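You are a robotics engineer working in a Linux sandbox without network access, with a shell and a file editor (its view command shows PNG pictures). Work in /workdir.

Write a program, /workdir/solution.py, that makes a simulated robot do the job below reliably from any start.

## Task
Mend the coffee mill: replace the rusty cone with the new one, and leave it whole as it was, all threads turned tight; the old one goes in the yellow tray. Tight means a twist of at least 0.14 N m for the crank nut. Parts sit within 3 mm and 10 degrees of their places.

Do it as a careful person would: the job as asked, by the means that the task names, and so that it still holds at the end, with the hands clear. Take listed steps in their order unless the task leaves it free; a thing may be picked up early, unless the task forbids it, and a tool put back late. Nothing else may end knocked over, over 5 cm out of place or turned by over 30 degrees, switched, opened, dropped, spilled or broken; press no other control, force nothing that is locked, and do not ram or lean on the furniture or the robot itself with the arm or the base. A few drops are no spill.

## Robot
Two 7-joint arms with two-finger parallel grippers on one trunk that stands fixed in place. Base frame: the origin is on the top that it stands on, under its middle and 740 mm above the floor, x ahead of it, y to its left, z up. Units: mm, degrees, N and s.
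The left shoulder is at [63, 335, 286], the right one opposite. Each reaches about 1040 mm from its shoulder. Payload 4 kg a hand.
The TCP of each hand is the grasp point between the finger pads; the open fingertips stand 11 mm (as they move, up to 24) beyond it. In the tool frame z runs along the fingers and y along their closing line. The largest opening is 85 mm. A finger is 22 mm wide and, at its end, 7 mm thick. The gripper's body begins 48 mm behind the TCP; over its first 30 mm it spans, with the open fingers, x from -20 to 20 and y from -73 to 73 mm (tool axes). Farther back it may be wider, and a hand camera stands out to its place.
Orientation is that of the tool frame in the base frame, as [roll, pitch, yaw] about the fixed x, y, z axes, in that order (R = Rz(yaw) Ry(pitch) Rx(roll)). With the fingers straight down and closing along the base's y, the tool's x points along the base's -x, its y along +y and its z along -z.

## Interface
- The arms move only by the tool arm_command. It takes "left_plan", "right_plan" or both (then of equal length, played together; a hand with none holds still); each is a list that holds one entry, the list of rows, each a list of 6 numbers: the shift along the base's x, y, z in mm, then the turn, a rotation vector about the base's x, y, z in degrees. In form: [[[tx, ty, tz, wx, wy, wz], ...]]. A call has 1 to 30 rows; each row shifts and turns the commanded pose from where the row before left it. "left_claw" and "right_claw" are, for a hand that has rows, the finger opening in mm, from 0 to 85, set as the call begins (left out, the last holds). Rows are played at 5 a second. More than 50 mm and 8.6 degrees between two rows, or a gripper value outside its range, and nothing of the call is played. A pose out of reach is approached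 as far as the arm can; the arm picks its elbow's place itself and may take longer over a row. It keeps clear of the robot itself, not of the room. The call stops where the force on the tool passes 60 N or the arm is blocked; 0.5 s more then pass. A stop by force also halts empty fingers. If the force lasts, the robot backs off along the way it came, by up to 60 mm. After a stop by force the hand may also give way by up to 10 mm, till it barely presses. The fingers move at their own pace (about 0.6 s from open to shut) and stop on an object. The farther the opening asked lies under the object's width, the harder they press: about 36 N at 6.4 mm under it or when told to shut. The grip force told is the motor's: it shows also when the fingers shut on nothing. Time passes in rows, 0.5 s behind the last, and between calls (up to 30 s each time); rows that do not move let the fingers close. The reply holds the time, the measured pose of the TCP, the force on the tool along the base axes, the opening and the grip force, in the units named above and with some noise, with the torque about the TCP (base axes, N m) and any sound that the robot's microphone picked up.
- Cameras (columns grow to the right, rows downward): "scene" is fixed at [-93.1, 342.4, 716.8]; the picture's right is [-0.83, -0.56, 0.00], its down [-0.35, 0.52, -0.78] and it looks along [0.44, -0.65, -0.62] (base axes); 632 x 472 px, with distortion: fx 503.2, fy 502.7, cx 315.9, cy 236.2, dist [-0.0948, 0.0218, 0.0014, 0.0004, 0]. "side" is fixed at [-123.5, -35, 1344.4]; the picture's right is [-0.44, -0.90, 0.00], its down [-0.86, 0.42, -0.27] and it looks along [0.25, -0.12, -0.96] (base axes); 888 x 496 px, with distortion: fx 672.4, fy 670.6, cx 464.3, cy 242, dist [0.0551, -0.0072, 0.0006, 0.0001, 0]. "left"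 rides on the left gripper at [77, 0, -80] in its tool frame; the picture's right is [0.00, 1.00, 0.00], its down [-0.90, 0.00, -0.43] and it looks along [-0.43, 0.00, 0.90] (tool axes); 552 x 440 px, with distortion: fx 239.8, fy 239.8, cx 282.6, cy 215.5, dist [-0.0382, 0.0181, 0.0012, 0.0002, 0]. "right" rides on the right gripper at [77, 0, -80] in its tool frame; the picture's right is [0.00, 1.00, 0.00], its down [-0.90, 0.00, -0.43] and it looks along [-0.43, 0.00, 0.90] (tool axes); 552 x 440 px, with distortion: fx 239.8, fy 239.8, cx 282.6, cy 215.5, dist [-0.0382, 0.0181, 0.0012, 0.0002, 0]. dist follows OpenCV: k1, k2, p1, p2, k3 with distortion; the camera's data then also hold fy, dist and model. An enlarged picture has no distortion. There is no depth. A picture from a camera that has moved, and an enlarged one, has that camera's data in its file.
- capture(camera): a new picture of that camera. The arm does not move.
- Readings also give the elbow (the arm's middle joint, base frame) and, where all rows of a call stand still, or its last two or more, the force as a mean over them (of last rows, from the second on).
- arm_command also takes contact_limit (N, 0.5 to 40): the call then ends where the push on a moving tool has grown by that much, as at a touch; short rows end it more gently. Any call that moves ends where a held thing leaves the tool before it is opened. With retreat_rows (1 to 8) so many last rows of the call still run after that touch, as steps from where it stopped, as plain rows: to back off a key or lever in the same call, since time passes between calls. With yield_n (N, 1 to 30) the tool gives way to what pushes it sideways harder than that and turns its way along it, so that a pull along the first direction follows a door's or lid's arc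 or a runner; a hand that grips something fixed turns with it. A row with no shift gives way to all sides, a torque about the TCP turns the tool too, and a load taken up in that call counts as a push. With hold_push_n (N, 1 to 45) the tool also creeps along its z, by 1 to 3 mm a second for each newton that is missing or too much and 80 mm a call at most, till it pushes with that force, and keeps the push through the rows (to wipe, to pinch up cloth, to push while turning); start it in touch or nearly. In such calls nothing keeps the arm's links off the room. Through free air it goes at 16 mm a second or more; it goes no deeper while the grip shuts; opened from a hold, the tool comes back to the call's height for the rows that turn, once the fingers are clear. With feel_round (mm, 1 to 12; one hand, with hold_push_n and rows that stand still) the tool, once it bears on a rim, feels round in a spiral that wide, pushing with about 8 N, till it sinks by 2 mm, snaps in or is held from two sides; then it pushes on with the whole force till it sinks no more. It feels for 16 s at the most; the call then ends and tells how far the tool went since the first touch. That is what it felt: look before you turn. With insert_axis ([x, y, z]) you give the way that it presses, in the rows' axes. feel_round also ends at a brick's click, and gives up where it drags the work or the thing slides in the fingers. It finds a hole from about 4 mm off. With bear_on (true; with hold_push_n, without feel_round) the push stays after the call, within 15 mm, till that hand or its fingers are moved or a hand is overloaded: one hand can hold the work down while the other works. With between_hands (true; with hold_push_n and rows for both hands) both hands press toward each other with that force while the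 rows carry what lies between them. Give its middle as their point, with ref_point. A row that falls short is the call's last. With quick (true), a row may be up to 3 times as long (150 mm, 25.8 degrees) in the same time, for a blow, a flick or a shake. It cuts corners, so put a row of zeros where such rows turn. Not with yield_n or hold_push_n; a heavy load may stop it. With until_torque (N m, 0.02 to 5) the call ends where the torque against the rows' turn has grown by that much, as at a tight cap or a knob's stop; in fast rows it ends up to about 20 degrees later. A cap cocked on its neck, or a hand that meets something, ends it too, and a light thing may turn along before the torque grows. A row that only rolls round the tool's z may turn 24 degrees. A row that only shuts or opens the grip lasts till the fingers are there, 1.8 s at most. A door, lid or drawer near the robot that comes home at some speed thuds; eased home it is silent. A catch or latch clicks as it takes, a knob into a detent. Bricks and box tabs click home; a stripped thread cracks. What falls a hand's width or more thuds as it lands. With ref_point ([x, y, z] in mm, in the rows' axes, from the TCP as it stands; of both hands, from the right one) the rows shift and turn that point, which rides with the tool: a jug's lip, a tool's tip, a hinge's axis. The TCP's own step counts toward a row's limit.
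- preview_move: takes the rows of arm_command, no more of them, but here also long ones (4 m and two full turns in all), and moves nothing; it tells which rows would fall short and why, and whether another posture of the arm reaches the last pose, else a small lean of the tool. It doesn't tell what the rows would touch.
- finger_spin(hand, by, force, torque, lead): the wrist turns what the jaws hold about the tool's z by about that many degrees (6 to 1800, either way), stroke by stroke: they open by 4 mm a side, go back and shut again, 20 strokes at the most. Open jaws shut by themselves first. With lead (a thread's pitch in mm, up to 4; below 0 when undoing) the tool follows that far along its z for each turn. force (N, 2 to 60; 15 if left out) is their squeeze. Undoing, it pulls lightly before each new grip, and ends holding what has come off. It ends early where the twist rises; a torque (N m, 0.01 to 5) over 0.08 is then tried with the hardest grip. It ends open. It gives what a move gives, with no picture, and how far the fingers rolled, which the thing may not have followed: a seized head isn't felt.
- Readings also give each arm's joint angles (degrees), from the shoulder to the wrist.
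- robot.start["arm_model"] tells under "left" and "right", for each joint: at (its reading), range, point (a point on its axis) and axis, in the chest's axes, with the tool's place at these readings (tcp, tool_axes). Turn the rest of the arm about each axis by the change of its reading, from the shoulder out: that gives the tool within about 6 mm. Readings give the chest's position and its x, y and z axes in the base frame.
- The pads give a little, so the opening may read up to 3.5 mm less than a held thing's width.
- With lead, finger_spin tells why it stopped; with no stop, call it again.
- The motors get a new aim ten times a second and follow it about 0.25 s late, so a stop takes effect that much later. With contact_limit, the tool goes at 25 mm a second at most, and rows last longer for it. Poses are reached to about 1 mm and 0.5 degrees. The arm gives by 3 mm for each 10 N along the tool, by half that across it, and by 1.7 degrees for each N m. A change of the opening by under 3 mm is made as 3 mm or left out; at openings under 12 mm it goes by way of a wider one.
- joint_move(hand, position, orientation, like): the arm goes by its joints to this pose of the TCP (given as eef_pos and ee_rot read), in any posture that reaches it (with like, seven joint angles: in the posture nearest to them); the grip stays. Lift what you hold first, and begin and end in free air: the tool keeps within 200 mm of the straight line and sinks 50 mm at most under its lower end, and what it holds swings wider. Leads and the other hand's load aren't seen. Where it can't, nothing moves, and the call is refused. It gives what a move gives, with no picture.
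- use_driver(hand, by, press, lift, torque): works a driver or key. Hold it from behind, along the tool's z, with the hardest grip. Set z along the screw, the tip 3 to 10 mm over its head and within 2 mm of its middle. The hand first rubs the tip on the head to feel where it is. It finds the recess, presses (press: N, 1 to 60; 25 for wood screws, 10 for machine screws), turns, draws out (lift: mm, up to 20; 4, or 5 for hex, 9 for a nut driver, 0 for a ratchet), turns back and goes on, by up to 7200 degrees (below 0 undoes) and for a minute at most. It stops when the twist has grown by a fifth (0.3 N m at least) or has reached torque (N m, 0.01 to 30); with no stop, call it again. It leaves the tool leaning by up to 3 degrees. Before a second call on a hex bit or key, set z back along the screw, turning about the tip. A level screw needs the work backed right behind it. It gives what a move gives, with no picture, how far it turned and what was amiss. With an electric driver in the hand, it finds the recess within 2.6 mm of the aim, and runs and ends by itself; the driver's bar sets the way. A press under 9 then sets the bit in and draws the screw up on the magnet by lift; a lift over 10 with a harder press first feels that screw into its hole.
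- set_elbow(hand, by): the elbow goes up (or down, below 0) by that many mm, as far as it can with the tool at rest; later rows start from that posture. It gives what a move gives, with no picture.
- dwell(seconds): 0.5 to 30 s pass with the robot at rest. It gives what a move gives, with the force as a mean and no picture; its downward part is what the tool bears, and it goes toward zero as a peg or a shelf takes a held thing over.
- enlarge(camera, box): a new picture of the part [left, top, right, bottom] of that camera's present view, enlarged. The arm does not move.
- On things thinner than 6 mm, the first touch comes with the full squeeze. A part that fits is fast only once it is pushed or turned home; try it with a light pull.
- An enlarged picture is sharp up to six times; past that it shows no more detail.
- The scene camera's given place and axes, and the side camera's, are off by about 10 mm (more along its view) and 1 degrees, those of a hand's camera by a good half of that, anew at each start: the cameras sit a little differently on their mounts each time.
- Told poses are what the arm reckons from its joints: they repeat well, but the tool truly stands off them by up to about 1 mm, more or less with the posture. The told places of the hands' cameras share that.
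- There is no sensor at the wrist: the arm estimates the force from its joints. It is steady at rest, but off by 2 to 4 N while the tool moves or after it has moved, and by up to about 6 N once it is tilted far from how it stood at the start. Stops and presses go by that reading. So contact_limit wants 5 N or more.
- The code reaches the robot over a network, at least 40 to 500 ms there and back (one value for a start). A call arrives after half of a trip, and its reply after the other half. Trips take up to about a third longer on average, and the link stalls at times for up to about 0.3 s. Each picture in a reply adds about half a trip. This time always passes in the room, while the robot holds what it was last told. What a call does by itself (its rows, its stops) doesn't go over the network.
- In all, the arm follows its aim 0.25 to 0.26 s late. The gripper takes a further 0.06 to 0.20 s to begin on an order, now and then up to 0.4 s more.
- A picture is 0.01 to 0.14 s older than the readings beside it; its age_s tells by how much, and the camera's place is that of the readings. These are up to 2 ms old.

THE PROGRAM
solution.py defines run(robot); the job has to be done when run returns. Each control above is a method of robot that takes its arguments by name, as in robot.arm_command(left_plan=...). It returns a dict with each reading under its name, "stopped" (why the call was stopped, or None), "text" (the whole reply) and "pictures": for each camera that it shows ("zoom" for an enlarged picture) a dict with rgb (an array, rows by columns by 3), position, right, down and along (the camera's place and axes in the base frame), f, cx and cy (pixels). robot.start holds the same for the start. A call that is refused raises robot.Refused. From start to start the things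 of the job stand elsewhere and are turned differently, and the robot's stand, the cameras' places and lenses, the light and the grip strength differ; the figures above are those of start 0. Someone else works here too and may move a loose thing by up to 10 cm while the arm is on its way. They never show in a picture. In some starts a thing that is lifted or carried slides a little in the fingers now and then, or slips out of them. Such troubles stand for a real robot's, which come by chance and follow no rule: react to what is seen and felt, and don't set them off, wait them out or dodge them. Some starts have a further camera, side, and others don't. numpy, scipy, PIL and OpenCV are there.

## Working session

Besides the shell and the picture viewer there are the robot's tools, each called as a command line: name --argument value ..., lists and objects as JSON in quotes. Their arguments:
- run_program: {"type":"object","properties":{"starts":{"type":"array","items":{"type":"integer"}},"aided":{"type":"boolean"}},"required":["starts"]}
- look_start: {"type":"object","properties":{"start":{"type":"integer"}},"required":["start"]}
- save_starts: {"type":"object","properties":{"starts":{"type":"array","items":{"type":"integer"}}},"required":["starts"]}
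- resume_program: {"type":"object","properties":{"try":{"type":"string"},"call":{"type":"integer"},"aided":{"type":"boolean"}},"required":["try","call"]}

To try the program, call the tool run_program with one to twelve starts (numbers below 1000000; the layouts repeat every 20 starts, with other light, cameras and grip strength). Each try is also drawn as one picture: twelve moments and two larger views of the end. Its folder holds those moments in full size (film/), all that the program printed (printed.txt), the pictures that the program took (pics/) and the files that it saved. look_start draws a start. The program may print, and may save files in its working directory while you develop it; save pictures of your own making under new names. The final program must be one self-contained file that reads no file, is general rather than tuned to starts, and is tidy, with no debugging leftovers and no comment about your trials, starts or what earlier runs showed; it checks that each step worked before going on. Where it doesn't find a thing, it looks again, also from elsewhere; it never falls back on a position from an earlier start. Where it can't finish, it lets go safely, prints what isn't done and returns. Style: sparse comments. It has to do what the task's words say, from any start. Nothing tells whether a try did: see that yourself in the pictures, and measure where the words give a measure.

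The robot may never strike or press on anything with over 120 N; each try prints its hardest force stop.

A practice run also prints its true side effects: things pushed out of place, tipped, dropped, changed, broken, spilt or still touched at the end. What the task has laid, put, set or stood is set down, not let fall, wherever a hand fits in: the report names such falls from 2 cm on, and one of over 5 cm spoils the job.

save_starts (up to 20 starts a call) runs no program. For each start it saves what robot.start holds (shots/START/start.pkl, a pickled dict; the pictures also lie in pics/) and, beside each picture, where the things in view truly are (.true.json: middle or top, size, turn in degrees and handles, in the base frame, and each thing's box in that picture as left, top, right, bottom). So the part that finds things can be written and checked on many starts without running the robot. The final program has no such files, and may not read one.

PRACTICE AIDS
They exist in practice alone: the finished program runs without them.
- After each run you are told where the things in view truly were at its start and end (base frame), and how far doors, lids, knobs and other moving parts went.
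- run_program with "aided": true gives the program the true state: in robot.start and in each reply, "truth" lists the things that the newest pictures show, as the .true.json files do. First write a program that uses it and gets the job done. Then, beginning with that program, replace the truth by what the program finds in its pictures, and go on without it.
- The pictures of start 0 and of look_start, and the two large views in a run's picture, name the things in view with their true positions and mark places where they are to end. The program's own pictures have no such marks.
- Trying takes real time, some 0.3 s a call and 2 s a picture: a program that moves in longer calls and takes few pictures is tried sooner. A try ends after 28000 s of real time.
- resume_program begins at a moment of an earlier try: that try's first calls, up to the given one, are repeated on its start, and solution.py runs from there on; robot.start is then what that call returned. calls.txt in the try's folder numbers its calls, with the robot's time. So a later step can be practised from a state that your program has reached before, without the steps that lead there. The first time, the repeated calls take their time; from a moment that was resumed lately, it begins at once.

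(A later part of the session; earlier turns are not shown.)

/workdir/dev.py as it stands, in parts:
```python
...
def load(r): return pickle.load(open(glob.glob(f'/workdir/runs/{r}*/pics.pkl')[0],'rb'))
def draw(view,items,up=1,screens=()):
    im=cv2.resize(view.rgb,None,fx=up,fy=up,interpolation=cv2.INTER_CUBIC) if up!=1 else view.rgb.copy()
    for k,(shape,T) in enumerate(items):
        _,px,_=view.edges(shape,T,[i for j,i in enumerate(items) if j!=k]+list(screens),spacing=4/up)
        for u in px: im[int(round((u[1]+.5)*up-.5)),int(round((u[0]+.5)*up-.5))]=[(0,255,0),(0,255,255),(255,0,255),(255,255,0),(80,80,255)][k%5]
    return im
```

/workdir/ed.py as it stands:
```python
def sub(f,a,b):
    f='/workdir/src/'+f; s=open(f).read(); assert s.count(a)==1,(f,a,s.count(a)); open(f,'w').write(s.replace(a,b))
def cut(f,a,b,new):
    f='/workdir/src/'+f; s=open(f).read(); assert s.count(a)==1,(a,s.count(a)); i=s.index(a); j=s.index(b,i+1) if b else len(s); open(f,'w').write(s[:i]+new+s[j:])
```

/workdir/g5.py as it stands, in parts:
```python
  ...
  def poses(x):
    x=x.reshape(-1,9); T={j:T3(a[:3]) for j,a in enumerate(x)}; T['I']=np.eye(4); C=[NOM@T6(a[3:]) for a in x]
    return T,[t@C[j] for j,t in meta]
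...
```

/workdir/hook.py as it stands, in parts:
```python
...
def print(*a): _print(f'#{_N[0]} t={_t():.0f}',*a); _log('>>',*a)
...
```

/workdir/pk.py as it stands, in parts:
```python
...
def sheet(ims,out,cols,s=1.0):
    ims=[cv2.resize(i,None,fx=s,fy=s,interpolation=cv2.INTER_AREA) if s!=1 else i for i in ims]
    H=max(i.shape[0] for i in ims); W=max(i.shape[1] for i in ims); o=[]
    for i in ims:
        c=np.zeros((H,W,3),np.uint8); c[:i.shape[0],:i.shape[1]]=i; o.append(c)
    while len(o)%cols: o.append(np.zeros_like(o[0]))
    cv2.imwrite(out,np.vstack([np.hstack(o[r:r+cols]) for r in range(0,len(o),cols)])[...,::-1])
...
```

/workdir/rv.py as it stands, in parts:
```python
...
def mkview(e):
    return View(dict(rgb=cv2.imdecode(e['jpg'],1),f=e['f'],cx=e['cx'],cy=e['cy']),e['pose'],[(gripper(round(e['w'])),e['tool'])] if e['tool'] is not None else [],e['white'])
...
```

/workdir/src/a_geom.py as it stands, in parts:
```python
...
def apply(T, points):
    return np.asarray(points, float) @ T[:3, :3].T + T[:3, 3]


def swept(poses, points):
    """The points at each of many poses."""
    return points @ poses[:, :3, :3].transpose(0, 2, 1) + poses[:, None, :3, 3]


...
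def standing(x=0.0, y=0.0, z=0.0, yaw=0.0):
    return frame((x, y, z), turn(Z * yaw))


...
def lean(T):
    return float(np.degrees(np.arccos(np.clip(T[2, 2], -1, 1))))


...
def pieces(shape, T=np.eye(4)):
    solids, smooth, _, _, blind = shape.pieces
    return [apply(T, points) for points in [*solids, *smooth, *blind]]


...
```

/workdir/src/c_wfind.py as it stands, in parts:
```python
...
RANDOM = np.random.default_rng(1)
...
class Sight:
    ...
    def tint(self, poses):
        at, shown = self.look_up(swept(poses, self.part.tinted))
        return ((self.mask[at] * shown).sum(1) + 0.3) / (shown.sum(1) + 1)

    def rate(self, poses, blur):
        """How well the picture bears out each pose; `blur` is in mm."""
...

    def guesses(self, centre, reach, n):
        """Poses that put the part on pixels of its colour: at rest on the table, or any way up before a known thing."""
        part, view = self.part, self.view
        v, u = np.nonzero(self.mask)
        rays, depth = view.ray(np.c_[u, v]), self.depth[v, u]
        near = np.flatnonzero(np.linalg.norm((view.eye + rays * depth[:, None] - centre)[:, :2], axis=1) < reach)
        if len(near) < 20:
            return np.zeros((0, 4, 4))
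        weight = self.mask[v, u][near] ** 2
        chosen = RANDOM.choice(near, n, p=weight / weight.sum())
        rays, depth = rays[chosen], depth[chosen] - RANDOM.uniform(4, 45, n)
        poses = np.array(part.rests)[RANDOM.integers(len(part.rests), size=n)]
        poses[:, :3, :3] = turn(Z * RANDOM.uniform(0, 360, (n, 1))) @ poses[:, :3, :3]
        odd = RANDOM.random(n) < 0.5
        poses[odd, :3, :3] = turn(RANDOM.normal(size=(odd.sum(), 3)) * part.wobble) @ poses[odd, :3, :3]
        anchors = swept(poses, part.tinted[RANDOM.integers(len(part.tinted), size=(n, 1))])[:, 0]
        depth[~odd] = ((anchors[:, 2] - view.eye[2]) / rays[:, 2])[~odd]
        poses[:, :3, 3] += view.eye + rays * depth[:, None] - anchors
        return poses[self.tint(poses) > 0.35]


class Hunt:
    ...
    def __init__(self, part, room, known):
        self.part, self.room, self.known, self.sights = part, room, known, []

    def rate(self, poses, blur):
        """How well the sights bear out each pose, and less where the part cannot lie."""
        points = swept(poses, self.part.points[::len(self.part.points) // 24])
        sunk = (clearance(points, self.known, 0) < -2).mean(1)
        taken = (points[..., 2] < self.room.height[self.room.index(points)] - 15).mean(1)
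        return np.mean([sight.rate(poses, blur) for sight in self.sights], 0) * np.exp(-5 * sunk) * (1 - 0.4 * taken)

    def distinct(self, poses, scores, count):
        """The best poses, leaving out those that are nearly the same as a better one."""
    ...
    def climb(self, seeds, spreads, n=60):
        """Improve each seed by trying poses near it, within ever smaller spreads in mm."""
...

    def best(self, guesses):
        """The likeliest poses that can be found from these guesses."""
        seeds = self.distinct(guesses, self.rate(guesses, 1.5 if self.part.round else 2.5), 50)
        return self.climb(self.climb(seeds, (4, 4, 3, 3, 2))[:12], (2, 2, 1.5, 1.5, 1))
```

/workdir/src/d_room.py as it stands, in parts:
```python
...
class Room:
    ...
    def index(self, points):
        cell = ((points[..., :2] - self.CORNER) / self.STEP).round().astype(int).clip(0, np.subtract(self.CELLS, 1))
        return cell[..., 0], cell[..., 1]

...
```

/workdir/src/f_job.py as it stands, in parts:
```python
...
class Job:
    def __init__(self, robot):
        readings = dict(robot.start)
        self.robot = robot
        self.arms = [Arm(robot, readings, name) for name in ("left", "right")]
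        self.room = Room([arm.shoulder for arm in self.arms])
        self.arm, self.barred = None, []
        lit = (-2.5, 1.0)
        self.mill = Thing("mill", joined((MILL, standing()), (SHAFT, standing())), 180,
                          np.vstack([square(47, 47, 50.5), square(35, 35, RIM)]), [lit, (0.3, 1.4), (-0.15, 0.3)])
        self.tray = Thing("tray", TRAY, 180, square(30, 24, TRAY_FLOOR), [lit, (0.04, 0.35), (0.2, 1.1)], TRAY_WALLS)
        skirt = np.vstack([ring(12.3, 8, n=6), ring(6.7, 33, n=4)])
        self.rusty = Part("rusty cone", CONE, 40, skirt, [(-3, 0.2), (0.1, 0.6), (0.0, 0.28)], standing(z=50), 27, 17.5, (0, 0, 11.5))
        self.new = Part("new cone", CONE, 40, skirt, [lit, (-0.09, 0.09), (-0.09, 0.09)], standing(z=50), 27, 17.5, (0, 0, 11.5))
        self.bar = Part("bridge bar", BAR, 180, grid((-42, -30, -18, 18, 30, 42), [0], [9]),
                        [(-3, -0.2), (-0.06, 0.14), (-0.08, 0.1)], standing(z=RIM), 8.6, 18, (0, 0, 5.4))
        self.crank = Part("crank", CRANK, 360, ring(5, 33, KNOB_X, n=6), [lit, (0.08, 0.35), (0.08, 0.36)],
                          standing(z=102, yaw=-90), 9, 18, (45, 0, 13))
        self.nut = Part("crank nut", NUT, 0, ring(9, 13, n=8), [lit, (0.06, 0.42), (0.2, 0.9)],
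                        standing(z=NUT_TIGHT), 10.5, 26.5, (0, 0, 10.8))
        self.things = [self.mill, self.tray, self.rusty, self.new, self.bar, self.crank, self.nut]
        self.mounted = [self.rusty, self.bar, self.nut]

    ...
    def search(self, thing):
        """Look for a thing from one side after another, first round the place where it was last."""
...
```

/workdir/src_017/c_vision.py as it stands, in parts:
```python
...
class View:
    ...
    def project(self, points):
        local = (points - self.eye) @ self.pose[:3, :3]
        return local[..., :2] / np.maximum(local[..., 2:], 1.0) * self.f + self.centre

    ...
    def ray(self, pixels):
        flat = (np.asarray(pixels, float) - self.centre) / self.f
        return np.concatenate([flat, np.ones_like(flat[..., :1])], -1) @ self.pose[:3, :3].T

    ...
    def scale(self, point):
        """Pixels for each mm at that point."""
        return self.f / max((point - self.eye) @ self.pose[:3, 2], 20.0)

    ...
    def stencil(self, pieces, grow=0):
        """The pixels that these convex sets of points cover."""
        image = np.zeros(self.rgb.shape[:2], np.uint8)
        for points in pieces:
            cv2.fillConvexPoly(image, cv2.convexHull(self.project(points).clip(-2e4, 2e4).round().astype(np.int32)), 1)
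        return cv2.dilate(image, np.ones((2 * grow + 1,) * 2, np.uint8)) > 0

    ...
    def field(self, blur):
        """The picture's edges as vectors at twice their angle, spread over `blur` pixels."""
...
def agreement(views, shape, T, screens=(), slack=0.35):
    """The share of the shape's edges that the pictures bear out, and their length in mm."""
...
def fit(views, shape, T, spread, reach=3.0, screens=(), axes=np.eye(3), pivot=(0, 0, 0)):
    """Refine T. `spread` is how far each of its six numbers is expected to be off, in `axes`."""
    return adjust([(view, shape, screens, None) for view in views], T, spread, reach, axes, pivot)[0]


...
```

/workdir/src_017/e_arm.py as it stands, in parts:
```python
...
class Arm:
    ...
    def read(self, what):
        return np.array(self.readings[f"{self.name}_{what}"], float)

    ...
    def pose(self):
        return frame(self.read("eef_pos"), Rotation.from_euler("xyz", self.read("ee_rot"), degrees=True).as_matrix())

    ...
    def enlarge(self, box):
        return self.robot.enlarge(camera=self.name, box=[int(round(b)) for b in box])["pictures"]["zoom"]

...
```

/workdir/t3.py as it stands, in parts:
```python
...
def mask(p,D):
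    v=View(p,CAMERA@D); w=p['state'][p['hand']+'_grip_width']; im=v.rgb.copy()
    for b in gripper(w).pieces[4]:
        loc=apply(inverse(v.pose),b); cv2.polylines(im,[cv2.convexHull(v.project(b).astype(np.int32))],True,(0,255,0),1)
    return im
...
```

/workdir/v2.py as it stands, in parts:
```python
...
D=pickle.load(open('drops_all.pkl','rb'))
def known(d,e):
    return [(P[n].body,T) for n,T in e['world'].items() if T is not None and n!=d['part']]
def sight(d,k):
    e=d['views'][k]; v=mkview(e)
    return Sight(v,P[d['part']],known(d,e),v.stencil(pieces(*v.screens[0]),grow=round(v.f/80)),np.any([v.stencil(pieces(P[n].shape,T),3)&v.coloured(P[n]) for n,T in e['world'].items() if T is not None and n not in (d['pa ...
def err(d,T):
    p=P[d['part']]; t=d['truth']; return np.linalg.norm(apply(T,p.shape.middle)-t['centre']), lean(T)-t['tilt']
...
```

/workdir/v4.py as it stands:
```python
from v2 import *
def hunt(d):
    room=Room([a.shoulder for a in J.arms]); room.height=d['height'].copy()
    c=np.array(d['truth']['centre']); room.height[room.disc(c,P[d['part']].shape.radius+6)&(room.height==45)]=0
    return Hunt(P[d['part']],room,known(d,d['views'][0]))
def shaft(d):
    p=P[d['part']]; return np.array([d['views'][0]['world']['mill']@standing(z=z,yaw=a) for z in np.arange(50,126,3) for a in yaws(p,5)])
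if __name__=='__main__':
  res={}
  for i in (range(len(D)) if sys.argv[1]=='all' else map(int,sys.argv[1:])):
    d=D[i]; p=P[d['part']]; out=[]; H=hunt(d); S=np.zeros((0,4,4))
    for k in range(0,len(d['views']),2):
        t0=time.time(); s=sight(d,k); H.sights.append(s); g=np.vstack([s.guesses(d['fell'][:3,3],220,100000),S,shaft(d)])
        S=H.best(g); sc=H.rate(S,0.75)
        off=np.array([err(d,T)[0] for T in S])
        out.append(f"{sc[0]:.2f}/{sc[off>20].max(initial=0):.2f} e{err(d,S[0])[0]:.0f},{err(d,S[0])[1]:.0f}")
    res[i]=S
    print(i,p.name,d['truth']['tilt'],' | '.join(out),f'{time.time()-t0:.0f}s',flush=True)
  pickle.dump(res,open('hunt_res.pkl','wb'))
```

```bash
cd /workdir; python - <<'E'
from ed import *
sub('c_wfind.py','''    def guesses(self, centre, reach, n):
        """Poses that put the part on pixels of its colour: at rest on the table, or any way up before a known thing."""
        part, view = self.part, self.view
        v, u = np.nonzero(self.mask)
        rays, depth = view.ray(np.c_[u, v]), self.depth[v, u]
        near = np.flatnonzero(np.linalg.norm((view.eye + rays * depth[:, None] - centre)[:, :2], axis=1) < reach)
        if len(near) < 20:
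            return np.zeros((0, 4, 4))
        weight = self.mask[v, u][near] ** 2
        chosen = RANDOM.choice(near, n, p=weight / weight.sum())
''','''    def guesses(self, room, centre, n=100000):
        """Poses that put the part on pixels of its colour: at rest on the table, or any way up before a known thing."""
        part, view = self.part, self.view
        v, u = np.indices(self.mask.shape).reshape(2, -1)
        rays, depth = view.ray(np.c_[u, v]), self.depth[v, u]
        points = view.eye + rays * depth[:, None]
        weight = self.mask[v, u] ** 2 * np.where(room.height[room.index(points)] > 15, 0.1, 1)
        weight = weight / (1 + (np.linalg.norm((points - centre)[:, :2], axis=1) / 140) ** 4) + 1e-9
        chosen = RANDOM.choice(len(weight), n, p=weight / weight.sum())
''')
sub('c_wfind.py','''        taken = (points[..., 2] < self.room.height[self.room.index(points)] - 15).mean(1)
        return np.mean([sight.rate(poses, blur) for sight in self.sights], 0) * np.exp(-5 * sunk) * (1 - 0.4 * taken)
''','''        taken = (self.room.height[self.room.index(points)] > 15).mean(1)
        chance = np.exp(-5 * sunk - 0.4 * taken) * np.where(poses[:, 2, 2] > 0.95, 1, 0.94)
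        return np.mean([sight.rate(poses, blur) for sight in self.sights], 0) * chance
''')
cut('c_wfind.py','    def best(self, guesses):',None,'''    def add(self, sight, centre, hints):
        """Take in one more sight. Gives how well two sights bear out the likeliest pose, and that pose."""
        self.sights.append(sight)
        guesses = np.vstack([sight.guesses(self.room, centre), self.seeds, hints])
        seeds = self.distinct(guesses, self.rate(guesses, 1.5 if self.part.round else 2.5), 50)
        self.seeds = self.climb(self.climb(seeds, (4, 4, 3, 3, 2))[:12], (2, 2, 1.5, 1.5, 1))
        views, shape = [sight.view for sight in self.sights], self.part.shape
        fits = np.array([fit(views, shape, T, (2, 2, 2, 5, 5, 5), 1.5, self.known, pivot=shape.middle)
                         for T in self.seeds[:5]])
        shares = np.array([[agreement([view], shape, T, self.known)[0] for T in fits] for view in views])
        shares = np.sort([np.zeros(len(fits)), *shares], 0)[-2]
        scores = self.rate(fits, 0.75)
        best = np.argmax(shares + scores)
        return shares[best] + scores[best] * (len(views) > 1), fits[best]
''')
sub('c_wfind.py',"self.part, self.room, self.known, self.sights = part, room, known, []","self.part, self.room, self.known = part, room, known\n        self.sights, self.seeds = [], np.zeros((0, 4, 4))")
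sub('f_job.py',"[lit, (-0.09, 0.09), (-0.09, 0.09)]","[(-2.5, 1.3), (-0.1, 0.12), (-0.1, 0.1)]")
E
cat > v6.py <<'E'
from v4 import *
import v2
res={}
neg=sys.argv[1]=='neg'
for i in (range(len(D)) if sys.argv[1]=='all' else range(0,36,2) if neg else map(int,sys.argv[1:])):
    d=D[i]
    if neg:
        w=d['views'][0]['world']; names=[n for n in ('bridge bar','new cone','rusty cone','crank','crank nut') if w[n] is not None and n!=d['part']]
        n=names[(i//2)%len(names)]; d=dict(d,part=n); v2.known=known=lambda d,e:[(P[n].body,T) for n,T in e['world'].items() if T is not None]
    p=P[d['part']]; out=[]; H=hunt(d); H.known=known(d,d['views'][0])
    for k in range(0,len(d['views']),2):
        s=sight(d,k)
        if neg: s.depth=s.depth*~s.view.stencil(pieces(p.shape,w[n]),4); s.mask*=s.depth>0
        q,T=H.add(s,d['fell'][:3,3],shaft(d))
        if k: out.append(f"{q:.2f} e{err(d,T)[0]:.0f},{err(d,T)[1]:.0f}")
    res[i]=T
    print(i,p.name[-5:],' | '.join(out),end=' ;; ',flush=True)
if sys.argv[1]=='all': pickle.dump(res,open('hunt_res.pkl','wb'))
E
python v6.py all > o1.txt & python v6.py neg > o2.txt; wait; cat o1.txt; echo; echo; cat o2.txt
```

```text
0 k nut 1.41 e1,-2 | 1.39 e1,-2 ;; 1 crank 1.05 e1,1 | 1.04 e0,-1 ;; 2 e bar 1.19 e1,0 | 1.25 e0,0 ;; 3  cone 0.53 e5,-7 ;; 4 k nut 0.72 e3,-2 | 0.86 e1,-1 ;; 5 crank 0.94 e1,0 | 0.89 e1,-0 ;; 6 e bar 1.04 e1,4 | 1.11 e1,3 ;; 7 k nut 0.97 e1,-2 | 0.89 e0,-2 ;; 8 k nut 1.26 e2,-2 | 1.24 e2,-1 ;; 9 crank 1.00 e1,1 | 1.02 e1,1 ;; 10 e bar 1.04 e2,-8 | 1.03 e1,-1 ;; 11  cone 0.94 e2,1 | 0.97 e2,0 ;; 12 k nut 1.28 e1,1 | 1.40 e1,1 ;; 13 k nut 1.00 e3,1 | 1.03 e2,1 ;; 14 crank 1.29 e1,0 | 1.25 e1,0 ;; 15 k nut 1.19 e2,-3 | 1.24 e2,-3 ;; 16 crank 0.97 e1,4 | 0.93 e1,1 ;; 17 e bar 1.30 e1,-1 | 1.25 e1,-0 ;; 18  cone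 0.68 e1,4 | 0.90 e2,1 ;; 19 k nut 0.67 e2,-5 | 0.87 e1,-2 ;; 20 crank 1.00 e1,1 | 0.85 e1,1 ;; 21 k nut 1.22 e1,-1 | 1.27 e1,-1 ;; 22 crank 0.89 e1,-1 | 0.94 e1,-1 ;; 23  cone 1.09 e1,1 | 1.12 e1,1 ;; 24  cone 0.82 e1,1 | 0.85 e1,1 ;; 25 k nut 0.97 e1,2 | 0.94 e1,0 ;; 26 crank 1.24 e0,0 | 1.26 e1,0 ;; 27 e bar 1.36 e1,-7 | 1.38 e1,-1 ;; 28  cone 1.07 e2,1 | 1.03 e2,0 ;; 29  cone 1.10 e2,1 | 1.07 e1,1 ;; 30 crank 0.89 e1,-1 | 0.93 e1,-1 ;; 31  cone 1.08 e1,1 | 1.13 e1,1 ;; 32  cone 1.12 e2,-1 | 1.09 e2,-0 ;; 33 k nut 0.87 e1,1 | 0.97 e1,3 ;; 34 crank 1.07 e0,1 | 1.00 e0,-1 ;; 35 e bar 1.24 e1,1 | 1.27 e1,1 ;; 

0 e bar 0.55 e89,-74 | 0.80 e113,-92 ;; 2  cone 0.55 e238,-38 | 0.54 e275,-40 ;; 4 crank 0.47 e63,-44 | 0.55 e228,-81 ;; 6  cone 0.40 e75,72 | 0.42 e58,53 ;; 8 e bar 0.64 e62,-53 | 0.56 e60,-60 ;; 10  cone 0.31 e203,-50 | 0.21 e204,-50 ;; 12  cone 0.53 e56,61 | 0.67 e93,88 ;; 14 k nut 1.06 e54,85 | 0.95 e54,85 ;; 16  cone 0.25 e76,42 | 0.40 e100,37 ;; 18  cone 0.53 e41,117 | 0.55 e37,111 ;; 20  cone 0.56 e10,21 | 0.50 e10,21 ;; 22  cone 0.46 e97,-23 | 0.48 e100,-23 ;; 24 e bar 0.76 e103,55 | 0.61 e110,55 ;; 26  cone 0.46 e16,-41 | 0.49 e184,-94 ;; 28  cone 0.59 e43,119 | 0.44 e43,120 ;; 30 e bar 0.47 e90,29 | 0.50 e92,33 ;; 32 e bar 0.61 e127,80 | 0.54 e137,72 ;; 34  cone 0.47 e136,56 | 0.47 e115,60 ;; 
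```

```bash
cd /workdir; cat > v7.py <<'E'
from v4 import *
res=pickle.load(open('hunt_res.pkl','rb')); ims=[]
for a in sys.argv[1:]:
    i,k=map(int,a.split(',')); d=D[i]; p=P[d['part']]; kn=known(d,d['views'][0])
    cl=[mkview(e) for e in d['views'][1::2]]; T=fit(cl,p.shape,res[i],(2,2,2,5,5,5),2.5,kn,pivot=p.shape.middle)
    v=cl[k]; im=draw(v,[(p.shape,T)],2,kn); c=(v.project(apply(T,p.shape.middle))*2); r=min(int(p.shape.radius*v.scale(T[:3,3])*2*0.95),430)
    x,y=np.clip(c-r,0,np.array(im.shape[1::-1])-2*r).astype(int); ims.append(lab(cv2.resize(im[y:y+2*r,x:x+2*r],(480,480),interpolation=cv2.INTER_AREA if r>240 else cv2.INTER_CUBIC),f"{a} {agreement([v],p.shape,T,kn)[0]:.2f}"))
sheet(ims,'view/a.png',4,0.9)
E
python v7.py 3,0 3,1 11,1 32,1 1,0 22,1 30,0 13,0
```

```text
(no output)
```

View /workdir/view/a.png

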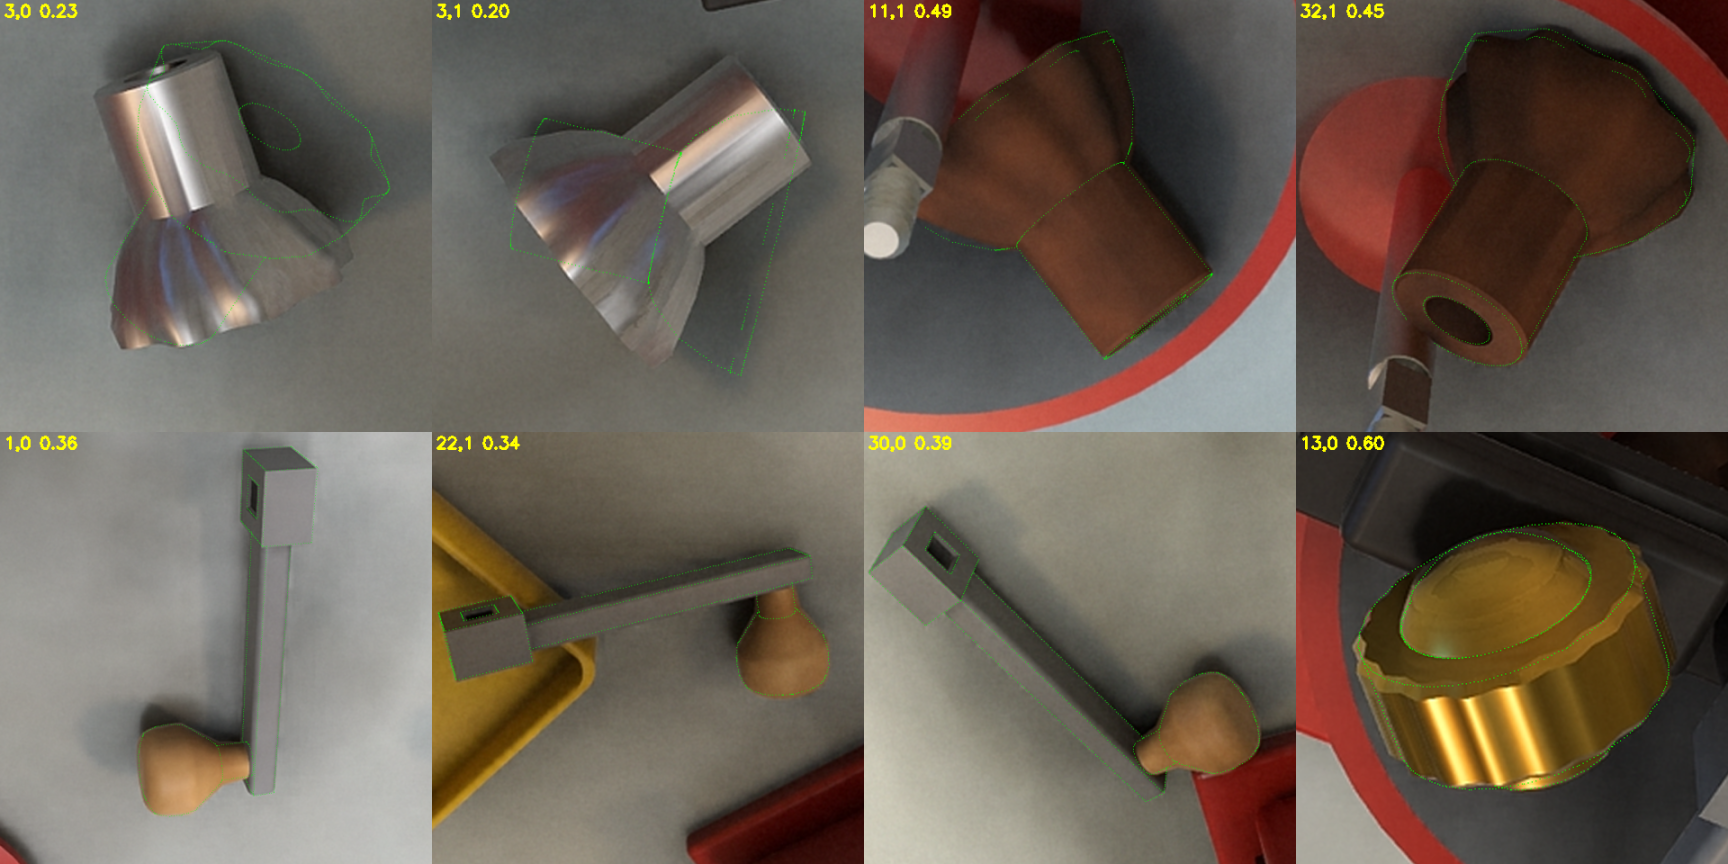

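```bash
cd /workdir; cat > v8.py <<'E'
from v4 import *
d=D[3]; p=P[d['part']]; H=hunt(d); H.sights=[sight(d,0),sight(d,2)]
R=[T for T in p.rests if 100<lean(T)<110][::8]
G=np.array([standing(yaw=a)@T for T in R for a in range(0,360,6)])
G=np.repeat(G,30,0); G[:,:2,3]+=np.array(d['truth']['centre'][:2])-swept(G,p.shape.middle[None])[:,0,:2]+RANDOM.normal(size=(len(G),2))
T=G[H.rate(G,0.5).argmax()]; views=[s.view for s in H.sights]
T=fit(views,p.shape,T,(2,2,2,5,5,5),1.5,H.known,pivot=p.shape.middle)
print(err(d,T),[round(agreement([v],p.shape,T)[0],2) for v in views],[(b,[round(s.rate(T[None],b)[0],2) for s in H.sights]) for b in (0.5,0.75,1,1.5,2)],[s.tint(T[None]) for s in H.sights],H.rate(T[None],0.75),[v.faint for v in views])
ims=[]
for s in H.sights:
    v=s.view; c=v.project(apply(T,p.shape.middle)).astype(int); sl=np.s_[c[1]-60:c[1]+60,c[0]-60:c[0]+60]
    f=v.field(1); 
    ims+= [cv2.resize(draw(v,[(p.shape,T)])[sl],(400,400)), cv2.resize(np.uint8(np.dstack([np.linalg.norm(v.fields[0],axis=2)]*3)[sl]*255),(400,400),interpolation=0)]
sheet(ims,'view/a.png',4,1)
E
python v8.py
```

```text
(np.float64(1.9870414001740428), 0.1400094132033871) [0.41, 0.45] [(0.5, [np.float64(0.27), np.float64(0.41)]), (0.75, [np.float64(0.31), np.float64(0.4)]), (1, [np.float64(0.34), np.float64(0.38)]), (1.5, [np.float64(0.36), np.float64(0.32)]), (2, [np.float64(0.34), np.float64(0.24)])] [array([0.84545455]), array([0.84545455])] [0.33579676] [0.02408004979789257, 0.023566329937428236]
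```

View /workdir/view/a.png

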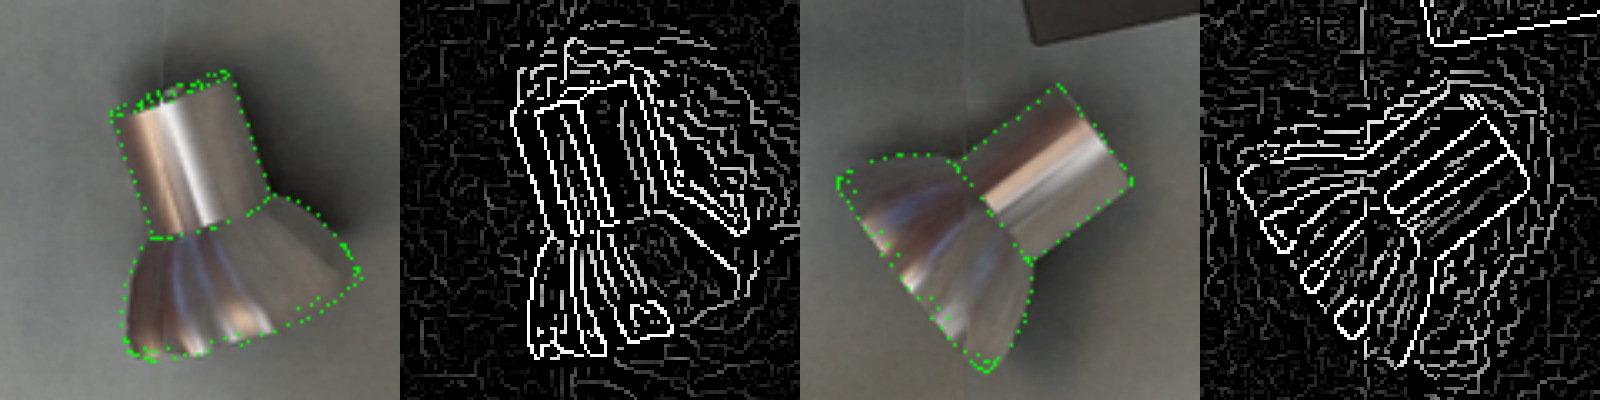

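```bash
cd /workdir; python - <<'E'
from ed import *
sub('c_wfind.py','''        seeds = self.distinct(guesses, self.rate(guesses, 1.5 if self.part.round else 2.5), 50)
        self.seeds = self.climb(self.climb(seeds, (4, 4, 3, 3, 2))[:12], (2, 2, 1.5, 1.5, 1))
''','''        seeds = [self.climb(self.distinct(guesses, self.rate(guesses, blur), 40), blur * np.array([2, 2, 1.5, 1.5]))[:10]
                 for blur in ((0.9, 1.6) if self.part.round else (1.4, 2.5))]
        self.seeds = self.climb(np.vstack(seeds), (2, 1.5, 1.5, 1, 1))
''')
sub('c_wfind.py','n=100000','n=150000')
E
for k in 1 2 3; do sed "s/^res={}/res={}; RANDOM.random($k)/" v6.py > v6b.py; python v6b.py 3 24 18 19 4; echo; done
```

```text
3  cone 0.85 e1,0 ;; 24  cone 0.79 e2,-2 | 0.86 e1,1 ;; 18  cone 0.74 e2,1 | 0.85 e2,1 ;; 19 k nut 0.56 e3,-2 | 0.85 e1,-2 ;; 4 k nut 0.82 e3,-2 | 0.84 e1,-0 ;; 
3  cone 0.79 e2,-0 ;; 24  cone 0.83 e1,1 | 0.84 e1,0 ;; 18  cone 0.71 e4,12 | 0.92 e2,1 ;; 19 k nut 0.74 e1,-3 | 0.84 e1,-2 ;; 4 k nut 0.82 e3,-4 | 0.76 e2,-4 ;; 
3  cone 0.83 e2,-0 ;; 24  cone 0.83 e1,1 | 0.84 e1,0 ;; 18  cone 0.71 e4,12 | 0.92 e2,1 ;; 19 k nut 0.74 e1,-3 | 0.84 e1,-2 ;; 4 k nut 0.82 e3,-4 | 0.76 e2,-4 ;; 
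```

```bash
cd /workdir; python - <<'E'
import re,glob
for f in sorted(glob.glob('runs/015_*/trace.txt')):
    L=open(f).read().split('\n')
    idx=[i for i,l in enumerate(L) if 'finger_spin' in l]
    if not idx: continue
    print(f[5:-10], 'untils',[ (re.search(r' M (\S+)',l)[1], 'S' if 'stopped' in l else '') for l in L[:idx[0]] if 'until_torque' in l and 'stopped' in l])
    for i in idx:
        print('  spin',L[i][L[i].index('q7'):][:260])
        j=next((k for k in range(i,len(L)) if 'stands at' in L[k]),None)
        if j: print('   M',[re.search(r' M (\S+)',l)[1] for l in L[i:j] if "_plan': 4}" in l or "_plan': 3}" in l], L[j][L[j].index('>>'):])
E
```

```text
015_start0 untils [('-0.05', 'S')]
  spin q7 152.5  ['fingers rolled: 720.0', 'strokes: 5']
   M ['-0.1', '-0.11', '-0.08', '-0.11', '-0.1', '-0.12', '-0.07', '-0.08', '-0.01', '-0.01', '-0.01', '0.02', '0.01', '0.01', '-0.03', '-0.08', '-0.08', '-0.09', '-0.06', '-0.02', '-0.04', '-0.02', '-0.01', '-0.04', '-0.09'] >> The nut stands at 118.8 mm and bears 0.01 N m.
  spin q7 146.3  ['fingers rolled: 720.0', 'strokes: 5']
   M ['-0.08', '-0.05', '-0.06', '-0.06', '-0.01', '-0.07', '-0.06', '-0.03', '-0.07', '-0.12', '-0.06', '-0.04', '-0.04', '0.01', '0.0', '-0.05', '-0.06', '-0.08', '-0.12', '-0.06', '-0.03', '0.04', '0.01', '0.05', '0.05'] >> The nut stands at 115.6 mm and bears 0.13 N m.
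  spin q7 1.0 the twist at the wrist rose to the torque asked for ['fingers rolled: 11.0', 'strokes: 2', 'stopped: the twist at the wrist rose to the torque asked for']
   M ['-0.03', '0.21', '0.24', '0.21', '0.14', '0.19', '0.2', '0.21', '0.14', '0.21', '0.14', '0.18', '0.14', '0.15', '0.07', '0.09', '0.04', '0.06', '-0.03', '0.01', '0.0', '-0.06', '-0.07', '0.05', '0.13'] >> The nut stands at 115.3 mm and bears 0.16 N m.
  spin q7 -11.7 the twist at the wrist rose to the torque asked for ['fingers rolled: 2.0', 'strokes: 2', 'stopped: the twist at the wrist rose to the torque asked for']
   M ['-0.07', '0.12', '0.14', '0.16', '0.12', '0.14', '0.12', '0.12', '0.08', '0.05', '0.02', '0.03', '0.01', '-0.01', '-0.02', '-0.01', '-0.01', '0.0', '-0.02', '-0.02', '-0.08', '-0.09', '-0.03', '0.05', '0.13'] >> The nut stands at 114.0 mm and bears 0.20 N m.
015_start1 untils []
  spin q7 -127.0 the twist at the wrist rose to the torque asked for ['fingers rolled: 178.0', 'strokes: 3', 'stopped: the twist at the wrist rose to the torque asked for']
   M ['0.03', '0.26', '0.2', '0.18', '0.13', '0.19', '0.21', '0.2', '0.4'] >> The nut stands at 115.3 mm and bears 0.37 N m.
015_start10 untils [('0.09', 'S')]
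  spin q7 17.4 the twist at the wrist rose to the torque asked for ['fingers rolled: 16.0', 'strokes: 2', 'stopped: the twist at the wrist rose to the torque asked for']
   M ['-0.13', '-0.05', '-0.11', '-0.12', '-0.13', '0.04', '0.18'] >> The nut stands at 115.4 mm and bears 0.31 N m.
015_start12 untils []
  spin q7 -116.1 the twist at the wrist rose to the torque asked for ['fingers rolled: 178.0', 'strokes: 3', 'stopped: the twist at the wrist rose to the torque asked for']
   M ['0.02', '0.27', '0.14', '0.25', '0.21', '0.28', '0.22', '0.11', '0.13', '0.26', '0.16', '0.11', '0.18', '0.11', '0.15', '0.07', '0.09', '0.11', '-0.02', '-0.03', '0.0', '0.0', '-0.06', '-0.1', '-0.31'] >> The nut stands at 115.2 mm and bears -0.33 N m.
  spin q7 -3.1 the twist at the wrist rose to the torque asked for ['fingers rolled: 2.0', 'strokes: 2', 'stopped: the twist at the wrist rose to the torque asked for']
   M ['-0.06', '0.12', '0.16', '0.12', '0.16', '0.24'] >> The nut stands at 114.5 mm and bears 0.30 N m.
015_start3 untils [('0.15', 'S')]
  spin q7 -26.7 the twist at the wrist rose to the torque asked for ['fingers rolled: 18.0', 'strokes: 2', 'stopped: the twist at the wrist rose to the torque asked for']
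   M ['-0.02', '-0.15', '-0.17', '0.01', '0.15', '0.17', '0.3'] >> The nut stands at 115.4 mm and bears 0.32 N m.
015_start4 untils [('-0.02', 'S')]
  spin q7 138.4  ['fingers rolled: 720.0', 'strokes: 5']
   M ['-0.02', '0.05', '-0.07', '0.0', '-0.13', '-0.09', '0.1', '0.16', '0.07', '-0.07', '-0.03', '-0.08', '-0.13', '-0.17', '-0.12', '-0.18', '0.03', '-0.05', '0.03', '0.0', '-0.07', '-0.04', '-0.12', '-0.09', '-0.1'] >> The nut stands at 118.9 mm and bears -0.08 N m.
  spin q7 132.0  ['fingers rolled: 720.0', 'strokes: 5']
   M ['0.03', '0.05', '0.01', '0.08', '0.1', '0.07', '0.04', '-0.01', '0.08', '0.1', '0.0', '0.1', '0.07', '0.08', '-0.1', '-0.13', '-0.3', '-0.19', '-0.08', '-0.01', '-0.02', '-0.21', '-0.07', '-0.13', '0.0'] >> The nut stands at 116.1 mm and bears -0.03 N m.
  spin q7 49.3 the twist at the wrist rose to the torque asked for ['fingers rolled: 478.0', 'strokes: 5', 'stopped: the twist at the wrist rose to the torque asked for']
   M ['-0.01', '0.18', '-0.05', '-0.12', '0.03', '0.08', '0.06', '0.03', '-0.11', '0.07', '-0.14', '-0.12', '-0.13', '0.21', '0.08', '0.08', '0.06', '0.14', '0.15', '0.19', '0.25', '0.28'] >> The nut stands at 115.5 mm and bears 0.29 N m.
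015_start6 untils [('0.0', 'S')]
  spin q7 128.6 the twist at the wrist rose to the torque asked for ['fingers rolled: 365.0', 'strokes: 4', 'stopped: the twist at the wrist rose to the torque asked for']
   M ['0.0', '0.15', '0.19', '0.2', '0.27', '0.21', '0.26', '0.17', '0.18', '0.1', '0.09', '0.1', '0.15', '0.14', '0.22', '0.37'] >> The nut stands at 114.3 mm and bears 0.37 N m.
```

```bash
cd /workdir; grep -n "finger_spin" runs/015_start1/calls.txt | cut -c1-200; grep -B3 -m1 "finger_spin" runs/015_start1/calls.txt | cut -c1-160; cat > solution.py <<'E'
import numpy as np
def run(robot):
    H='left' if robot.start['left_eef_pos'][2]<200 else 'right'
    def nut():
        r=robot.enlarge(camera=H,box=[150,150,400,400])
        return [(t['name'],t['yaw'],t['centre'][2]) for t in r['truth'] if 'nut' in t['name'] or 'crank' in t['name'] or 'mill' in t['name'] and 'centre' in t]
    def cmd(rows,claw=None,**k):
        if claw is not None: k[H+'_claw']=claw
        return robot.arm_command(**{H+'_plan':[rows]},**k)
    Z=[[0]*6]
    print(H,nut())
    for tq in (0.1,0.15,0.2,0.3,0.3,0.4,0.5):
        r=robot.finger_spin(hand=H,by=720 if tq==0.1 else 90,lead=1,force=30,torque=tq)
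        print(tq,[l for l in r['text'].split('\n') if not l.startswith(('left','right','chest','time'))],r[H+'_ee_rot'][2],nut())
        if tq in (0.1,0.2,0.5):
            m0=cmd(Z*3)[H+'_moment'][2]; m1=cmd(Z*3,0)[H+'_moment'][2]
            r=cmd([[0,0,0,0,0,-2]]); print('  open',m0,'shut',m1,'turn2',r[H+'_moment'][2],r[H+'_ee_rot'][2],[robot.dwell(seconds=0.5)[H+'_moment'][2] for _ in range(3)],'opened',cmd(Z*3,36)[H+'_moment'][2],nut())
    cmd(Z*3,0); out=[]
    for _ in range(14): out.append((cmd([[0,0,0,0,0,1]])[H+'_moment'][2],nut()[-1][1:],))
    print(out,nut())
E
```

```text
429:429 571.1 s finger_spin
426 551.3 s arm_command
427 551.4 s enlarge
428 553.2 s arm_command
429 571.1 s finger_spin
```

resume_program --try "015_start1" --call 428 --aided true

```text
start 1: the program ran to its end; ended at 682 s after 69 calls; force stops 0; side effects: cm nut is still touched; picture: runs/018_start1/film.png
truly, at the start (base frame, mm): coffee mill middle [187.0, 28.0, 63.0], turned -80.0 degrees; new cone middle [265.0, 142.0, 17.0], turned -106.0 degrees; bridge bar middle [187.0, 28.0, 93.0], turned -80.0 degrees; mill crank middle [147.0, 21.0, 121.0], turned -170.0 degrees; crank nut middle [187.0, 28.0, 125.0], turned -80.0 degrees; rusty cone middle [187.0, 28.0, 67.0], turned -80.0 degrees; scrap top [264.0, -216.0, 4.0], turned -125.0 degrees; fondue lid middle [497.0, 242.0, 15.0], turned -90.0 degrees; leaflet middle [494.0, -172.0, 133.0], turned -99.0 degrees; yellow fondue fork middle [476.0, 399.0, 15.0], turned 0.0 degrees; white fondue fork middle [512.0, 399.0, 15.0], turned 0.0 degrees; blue fondue fork middle [548.0, 399.0, 15.0], turned 0.0 degrees; splash guard middle [622.0, 212.0, 12.0], turned -90.0 degrees; green fondue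 fork middle [584.0, 399.0, 15.0], turned 0.0 degrees; fork rest middle [532.0, 392.0, 6.0], turned -90.0 degrees; yellow tray middle [264.0, -216.0, 11.0], turned -125.0 degrees
truly, at the end (base frame, mm): coffee mill middle [187.0, 28.0, 63.0], turned -80.0 degrees; new cone middle [187.0, 28.0, 67.0], turned -119.0 degrees; bridge bar middle [187.0, 28.0, 93.0], turned -80.0 degrees; mill crank middle [147.0, 23.0, 121.0], turned -172.0 degrees; crank nut middle [187.0, 28.0, 125.0], turned -1.0 degrees; rusty cone middle [263.0, -218.0, 21.0], turned 48.0 degrees; scrap top [264.0, -216.0, 4.0], turned -125.0 degrees; yellow tray middle [264.0, -216.0, 11.0], turned -125.0 degrees; leaflet middle [494.0, -172.0, 133.0], turned -99.0 degrees; fondue lid middle [497.0, 242.0, 15.0], turned -90.0 degrees
right [('coffee mill', -80.0, 63.0), ('mill crank', -173.0, 120.0), ('crank nut', 178.0, 125.0)]
0.1 ['fingers rolled: 175.0', 'strokes: 3', 'stopped: the twist at the wrist rose to the torque asked for'] -57.4 [('coffee mill', -80.0, 63.0), ('mill crank', -172.0, 121.0), ('crank nut', 9.0, 125.0)]
  open 0.01 shut -0.03 turn2 0.11 -59.5 [0.05, 0.06, 0.03] opened -0.03 [('coffee mill', -80.0, 63.0), ('mill crank', -172.0, 121.0), ('crank nut', 7.0, 125.0)]
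0.15 ['fingers rolled: 2.0', 'strokes: 2', 'stopped: the twist at the wrist rose to the torque asked for'] -63.8 [('coffee mill', -80.0, 63.0), ('mill crank', -173.0, 121.0), ('crank nut', 3.0, 125.0)]
0.2 ['fingers rolled: 1.0', 'strokes: 2', 'stopped: the twist at the wrist rose to the torque asked for'] -69.8 [('coffee mill', -80.0, 63.0), ('mill crank', -173.0, 121.0), ('crank nut', -3.0, 125.0)]
  open -0.02 shut -0.06 turn2 0.24 -70.9 [0.18, 0.19, 0.2] opened -0.01 [('coffee mill', -80.0, 63.0), ('mill crank', -173.0, 121.0), ('crank nut', -4.0, 125.0)]
0.3 ['fingers rolled: 1.0', 'strokes: 2', 'stopped: the twist at the wrist rose to the torque asked for'] -78.1 [('coffee mill', -80.0, 63.0), ('mill crank', -174.0, 121.0), ('crank nut', -9.0, 125.0)]
0.3 ['fingers rolled: 1.0', 'strokes: 2', 'stopped: the twist at the wrist rose to the torque asked for'] -78.5 [('coffee mill', -80.0, 63.0), ('mill crank', -174.0, 121.0), ('crank nut', -9.0, 125.0)]
0.4 ['fingers rolled: 1.0', 'strokes: 2', 'stopped: the twist at the wrist rose to the torque asked for'] -78.9 [('coffee mill', -80.0, 63.0), ('mill crank', -174.0, 121.0), ('crank nut', -9.0, 125.0)]
0.5 ['fingers rolled: 1.0', 'strokes: 2', 'stopped: the twist at the wrist rose to the torque asked for'] -80.2 [('coffee mill', -80.0, 63.0), ('mill crank', -174.0, 121.0), ('crank nut', -9.0, 125.0)]
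  open -0.08 shut 0.05 turn2 0.6 -80.8 [0.56, 0.47, 0.43] opened -0.08 [('coffee mill', -80.0, 63.0), ('mill crank', -174.0, 121.0), ('crank nut', -9.0, 125.0)]
[(0.09, (-9.0, 125.0)), (0.01, (-9.0, 125.0)), (-0.03, (-9.0, 125.0)), (-0.04, (-9.0, 125.0)), (-0.15, (-9.0, 125.0)), (-0.24, (-9.0, 125.0)), (-0.16, (-8.0, 125.0)), (-0.24, (-7.0, 125.0)), (-0.21, (-6.0, 125.0)), (-0.22, (-5.0, 125.0)), (-0.24, (-4.0, 125.0)), (-0.26, (-3.0, 125.0)), (-0.22, (-2.0, 125.0)), (-0.21, (-1.0, 125.0))] [('coffee mill', -80.0, 63.0), ('mill crank', -172.0, 121.0), ('crank nut', -1.0, 125.0)]
```

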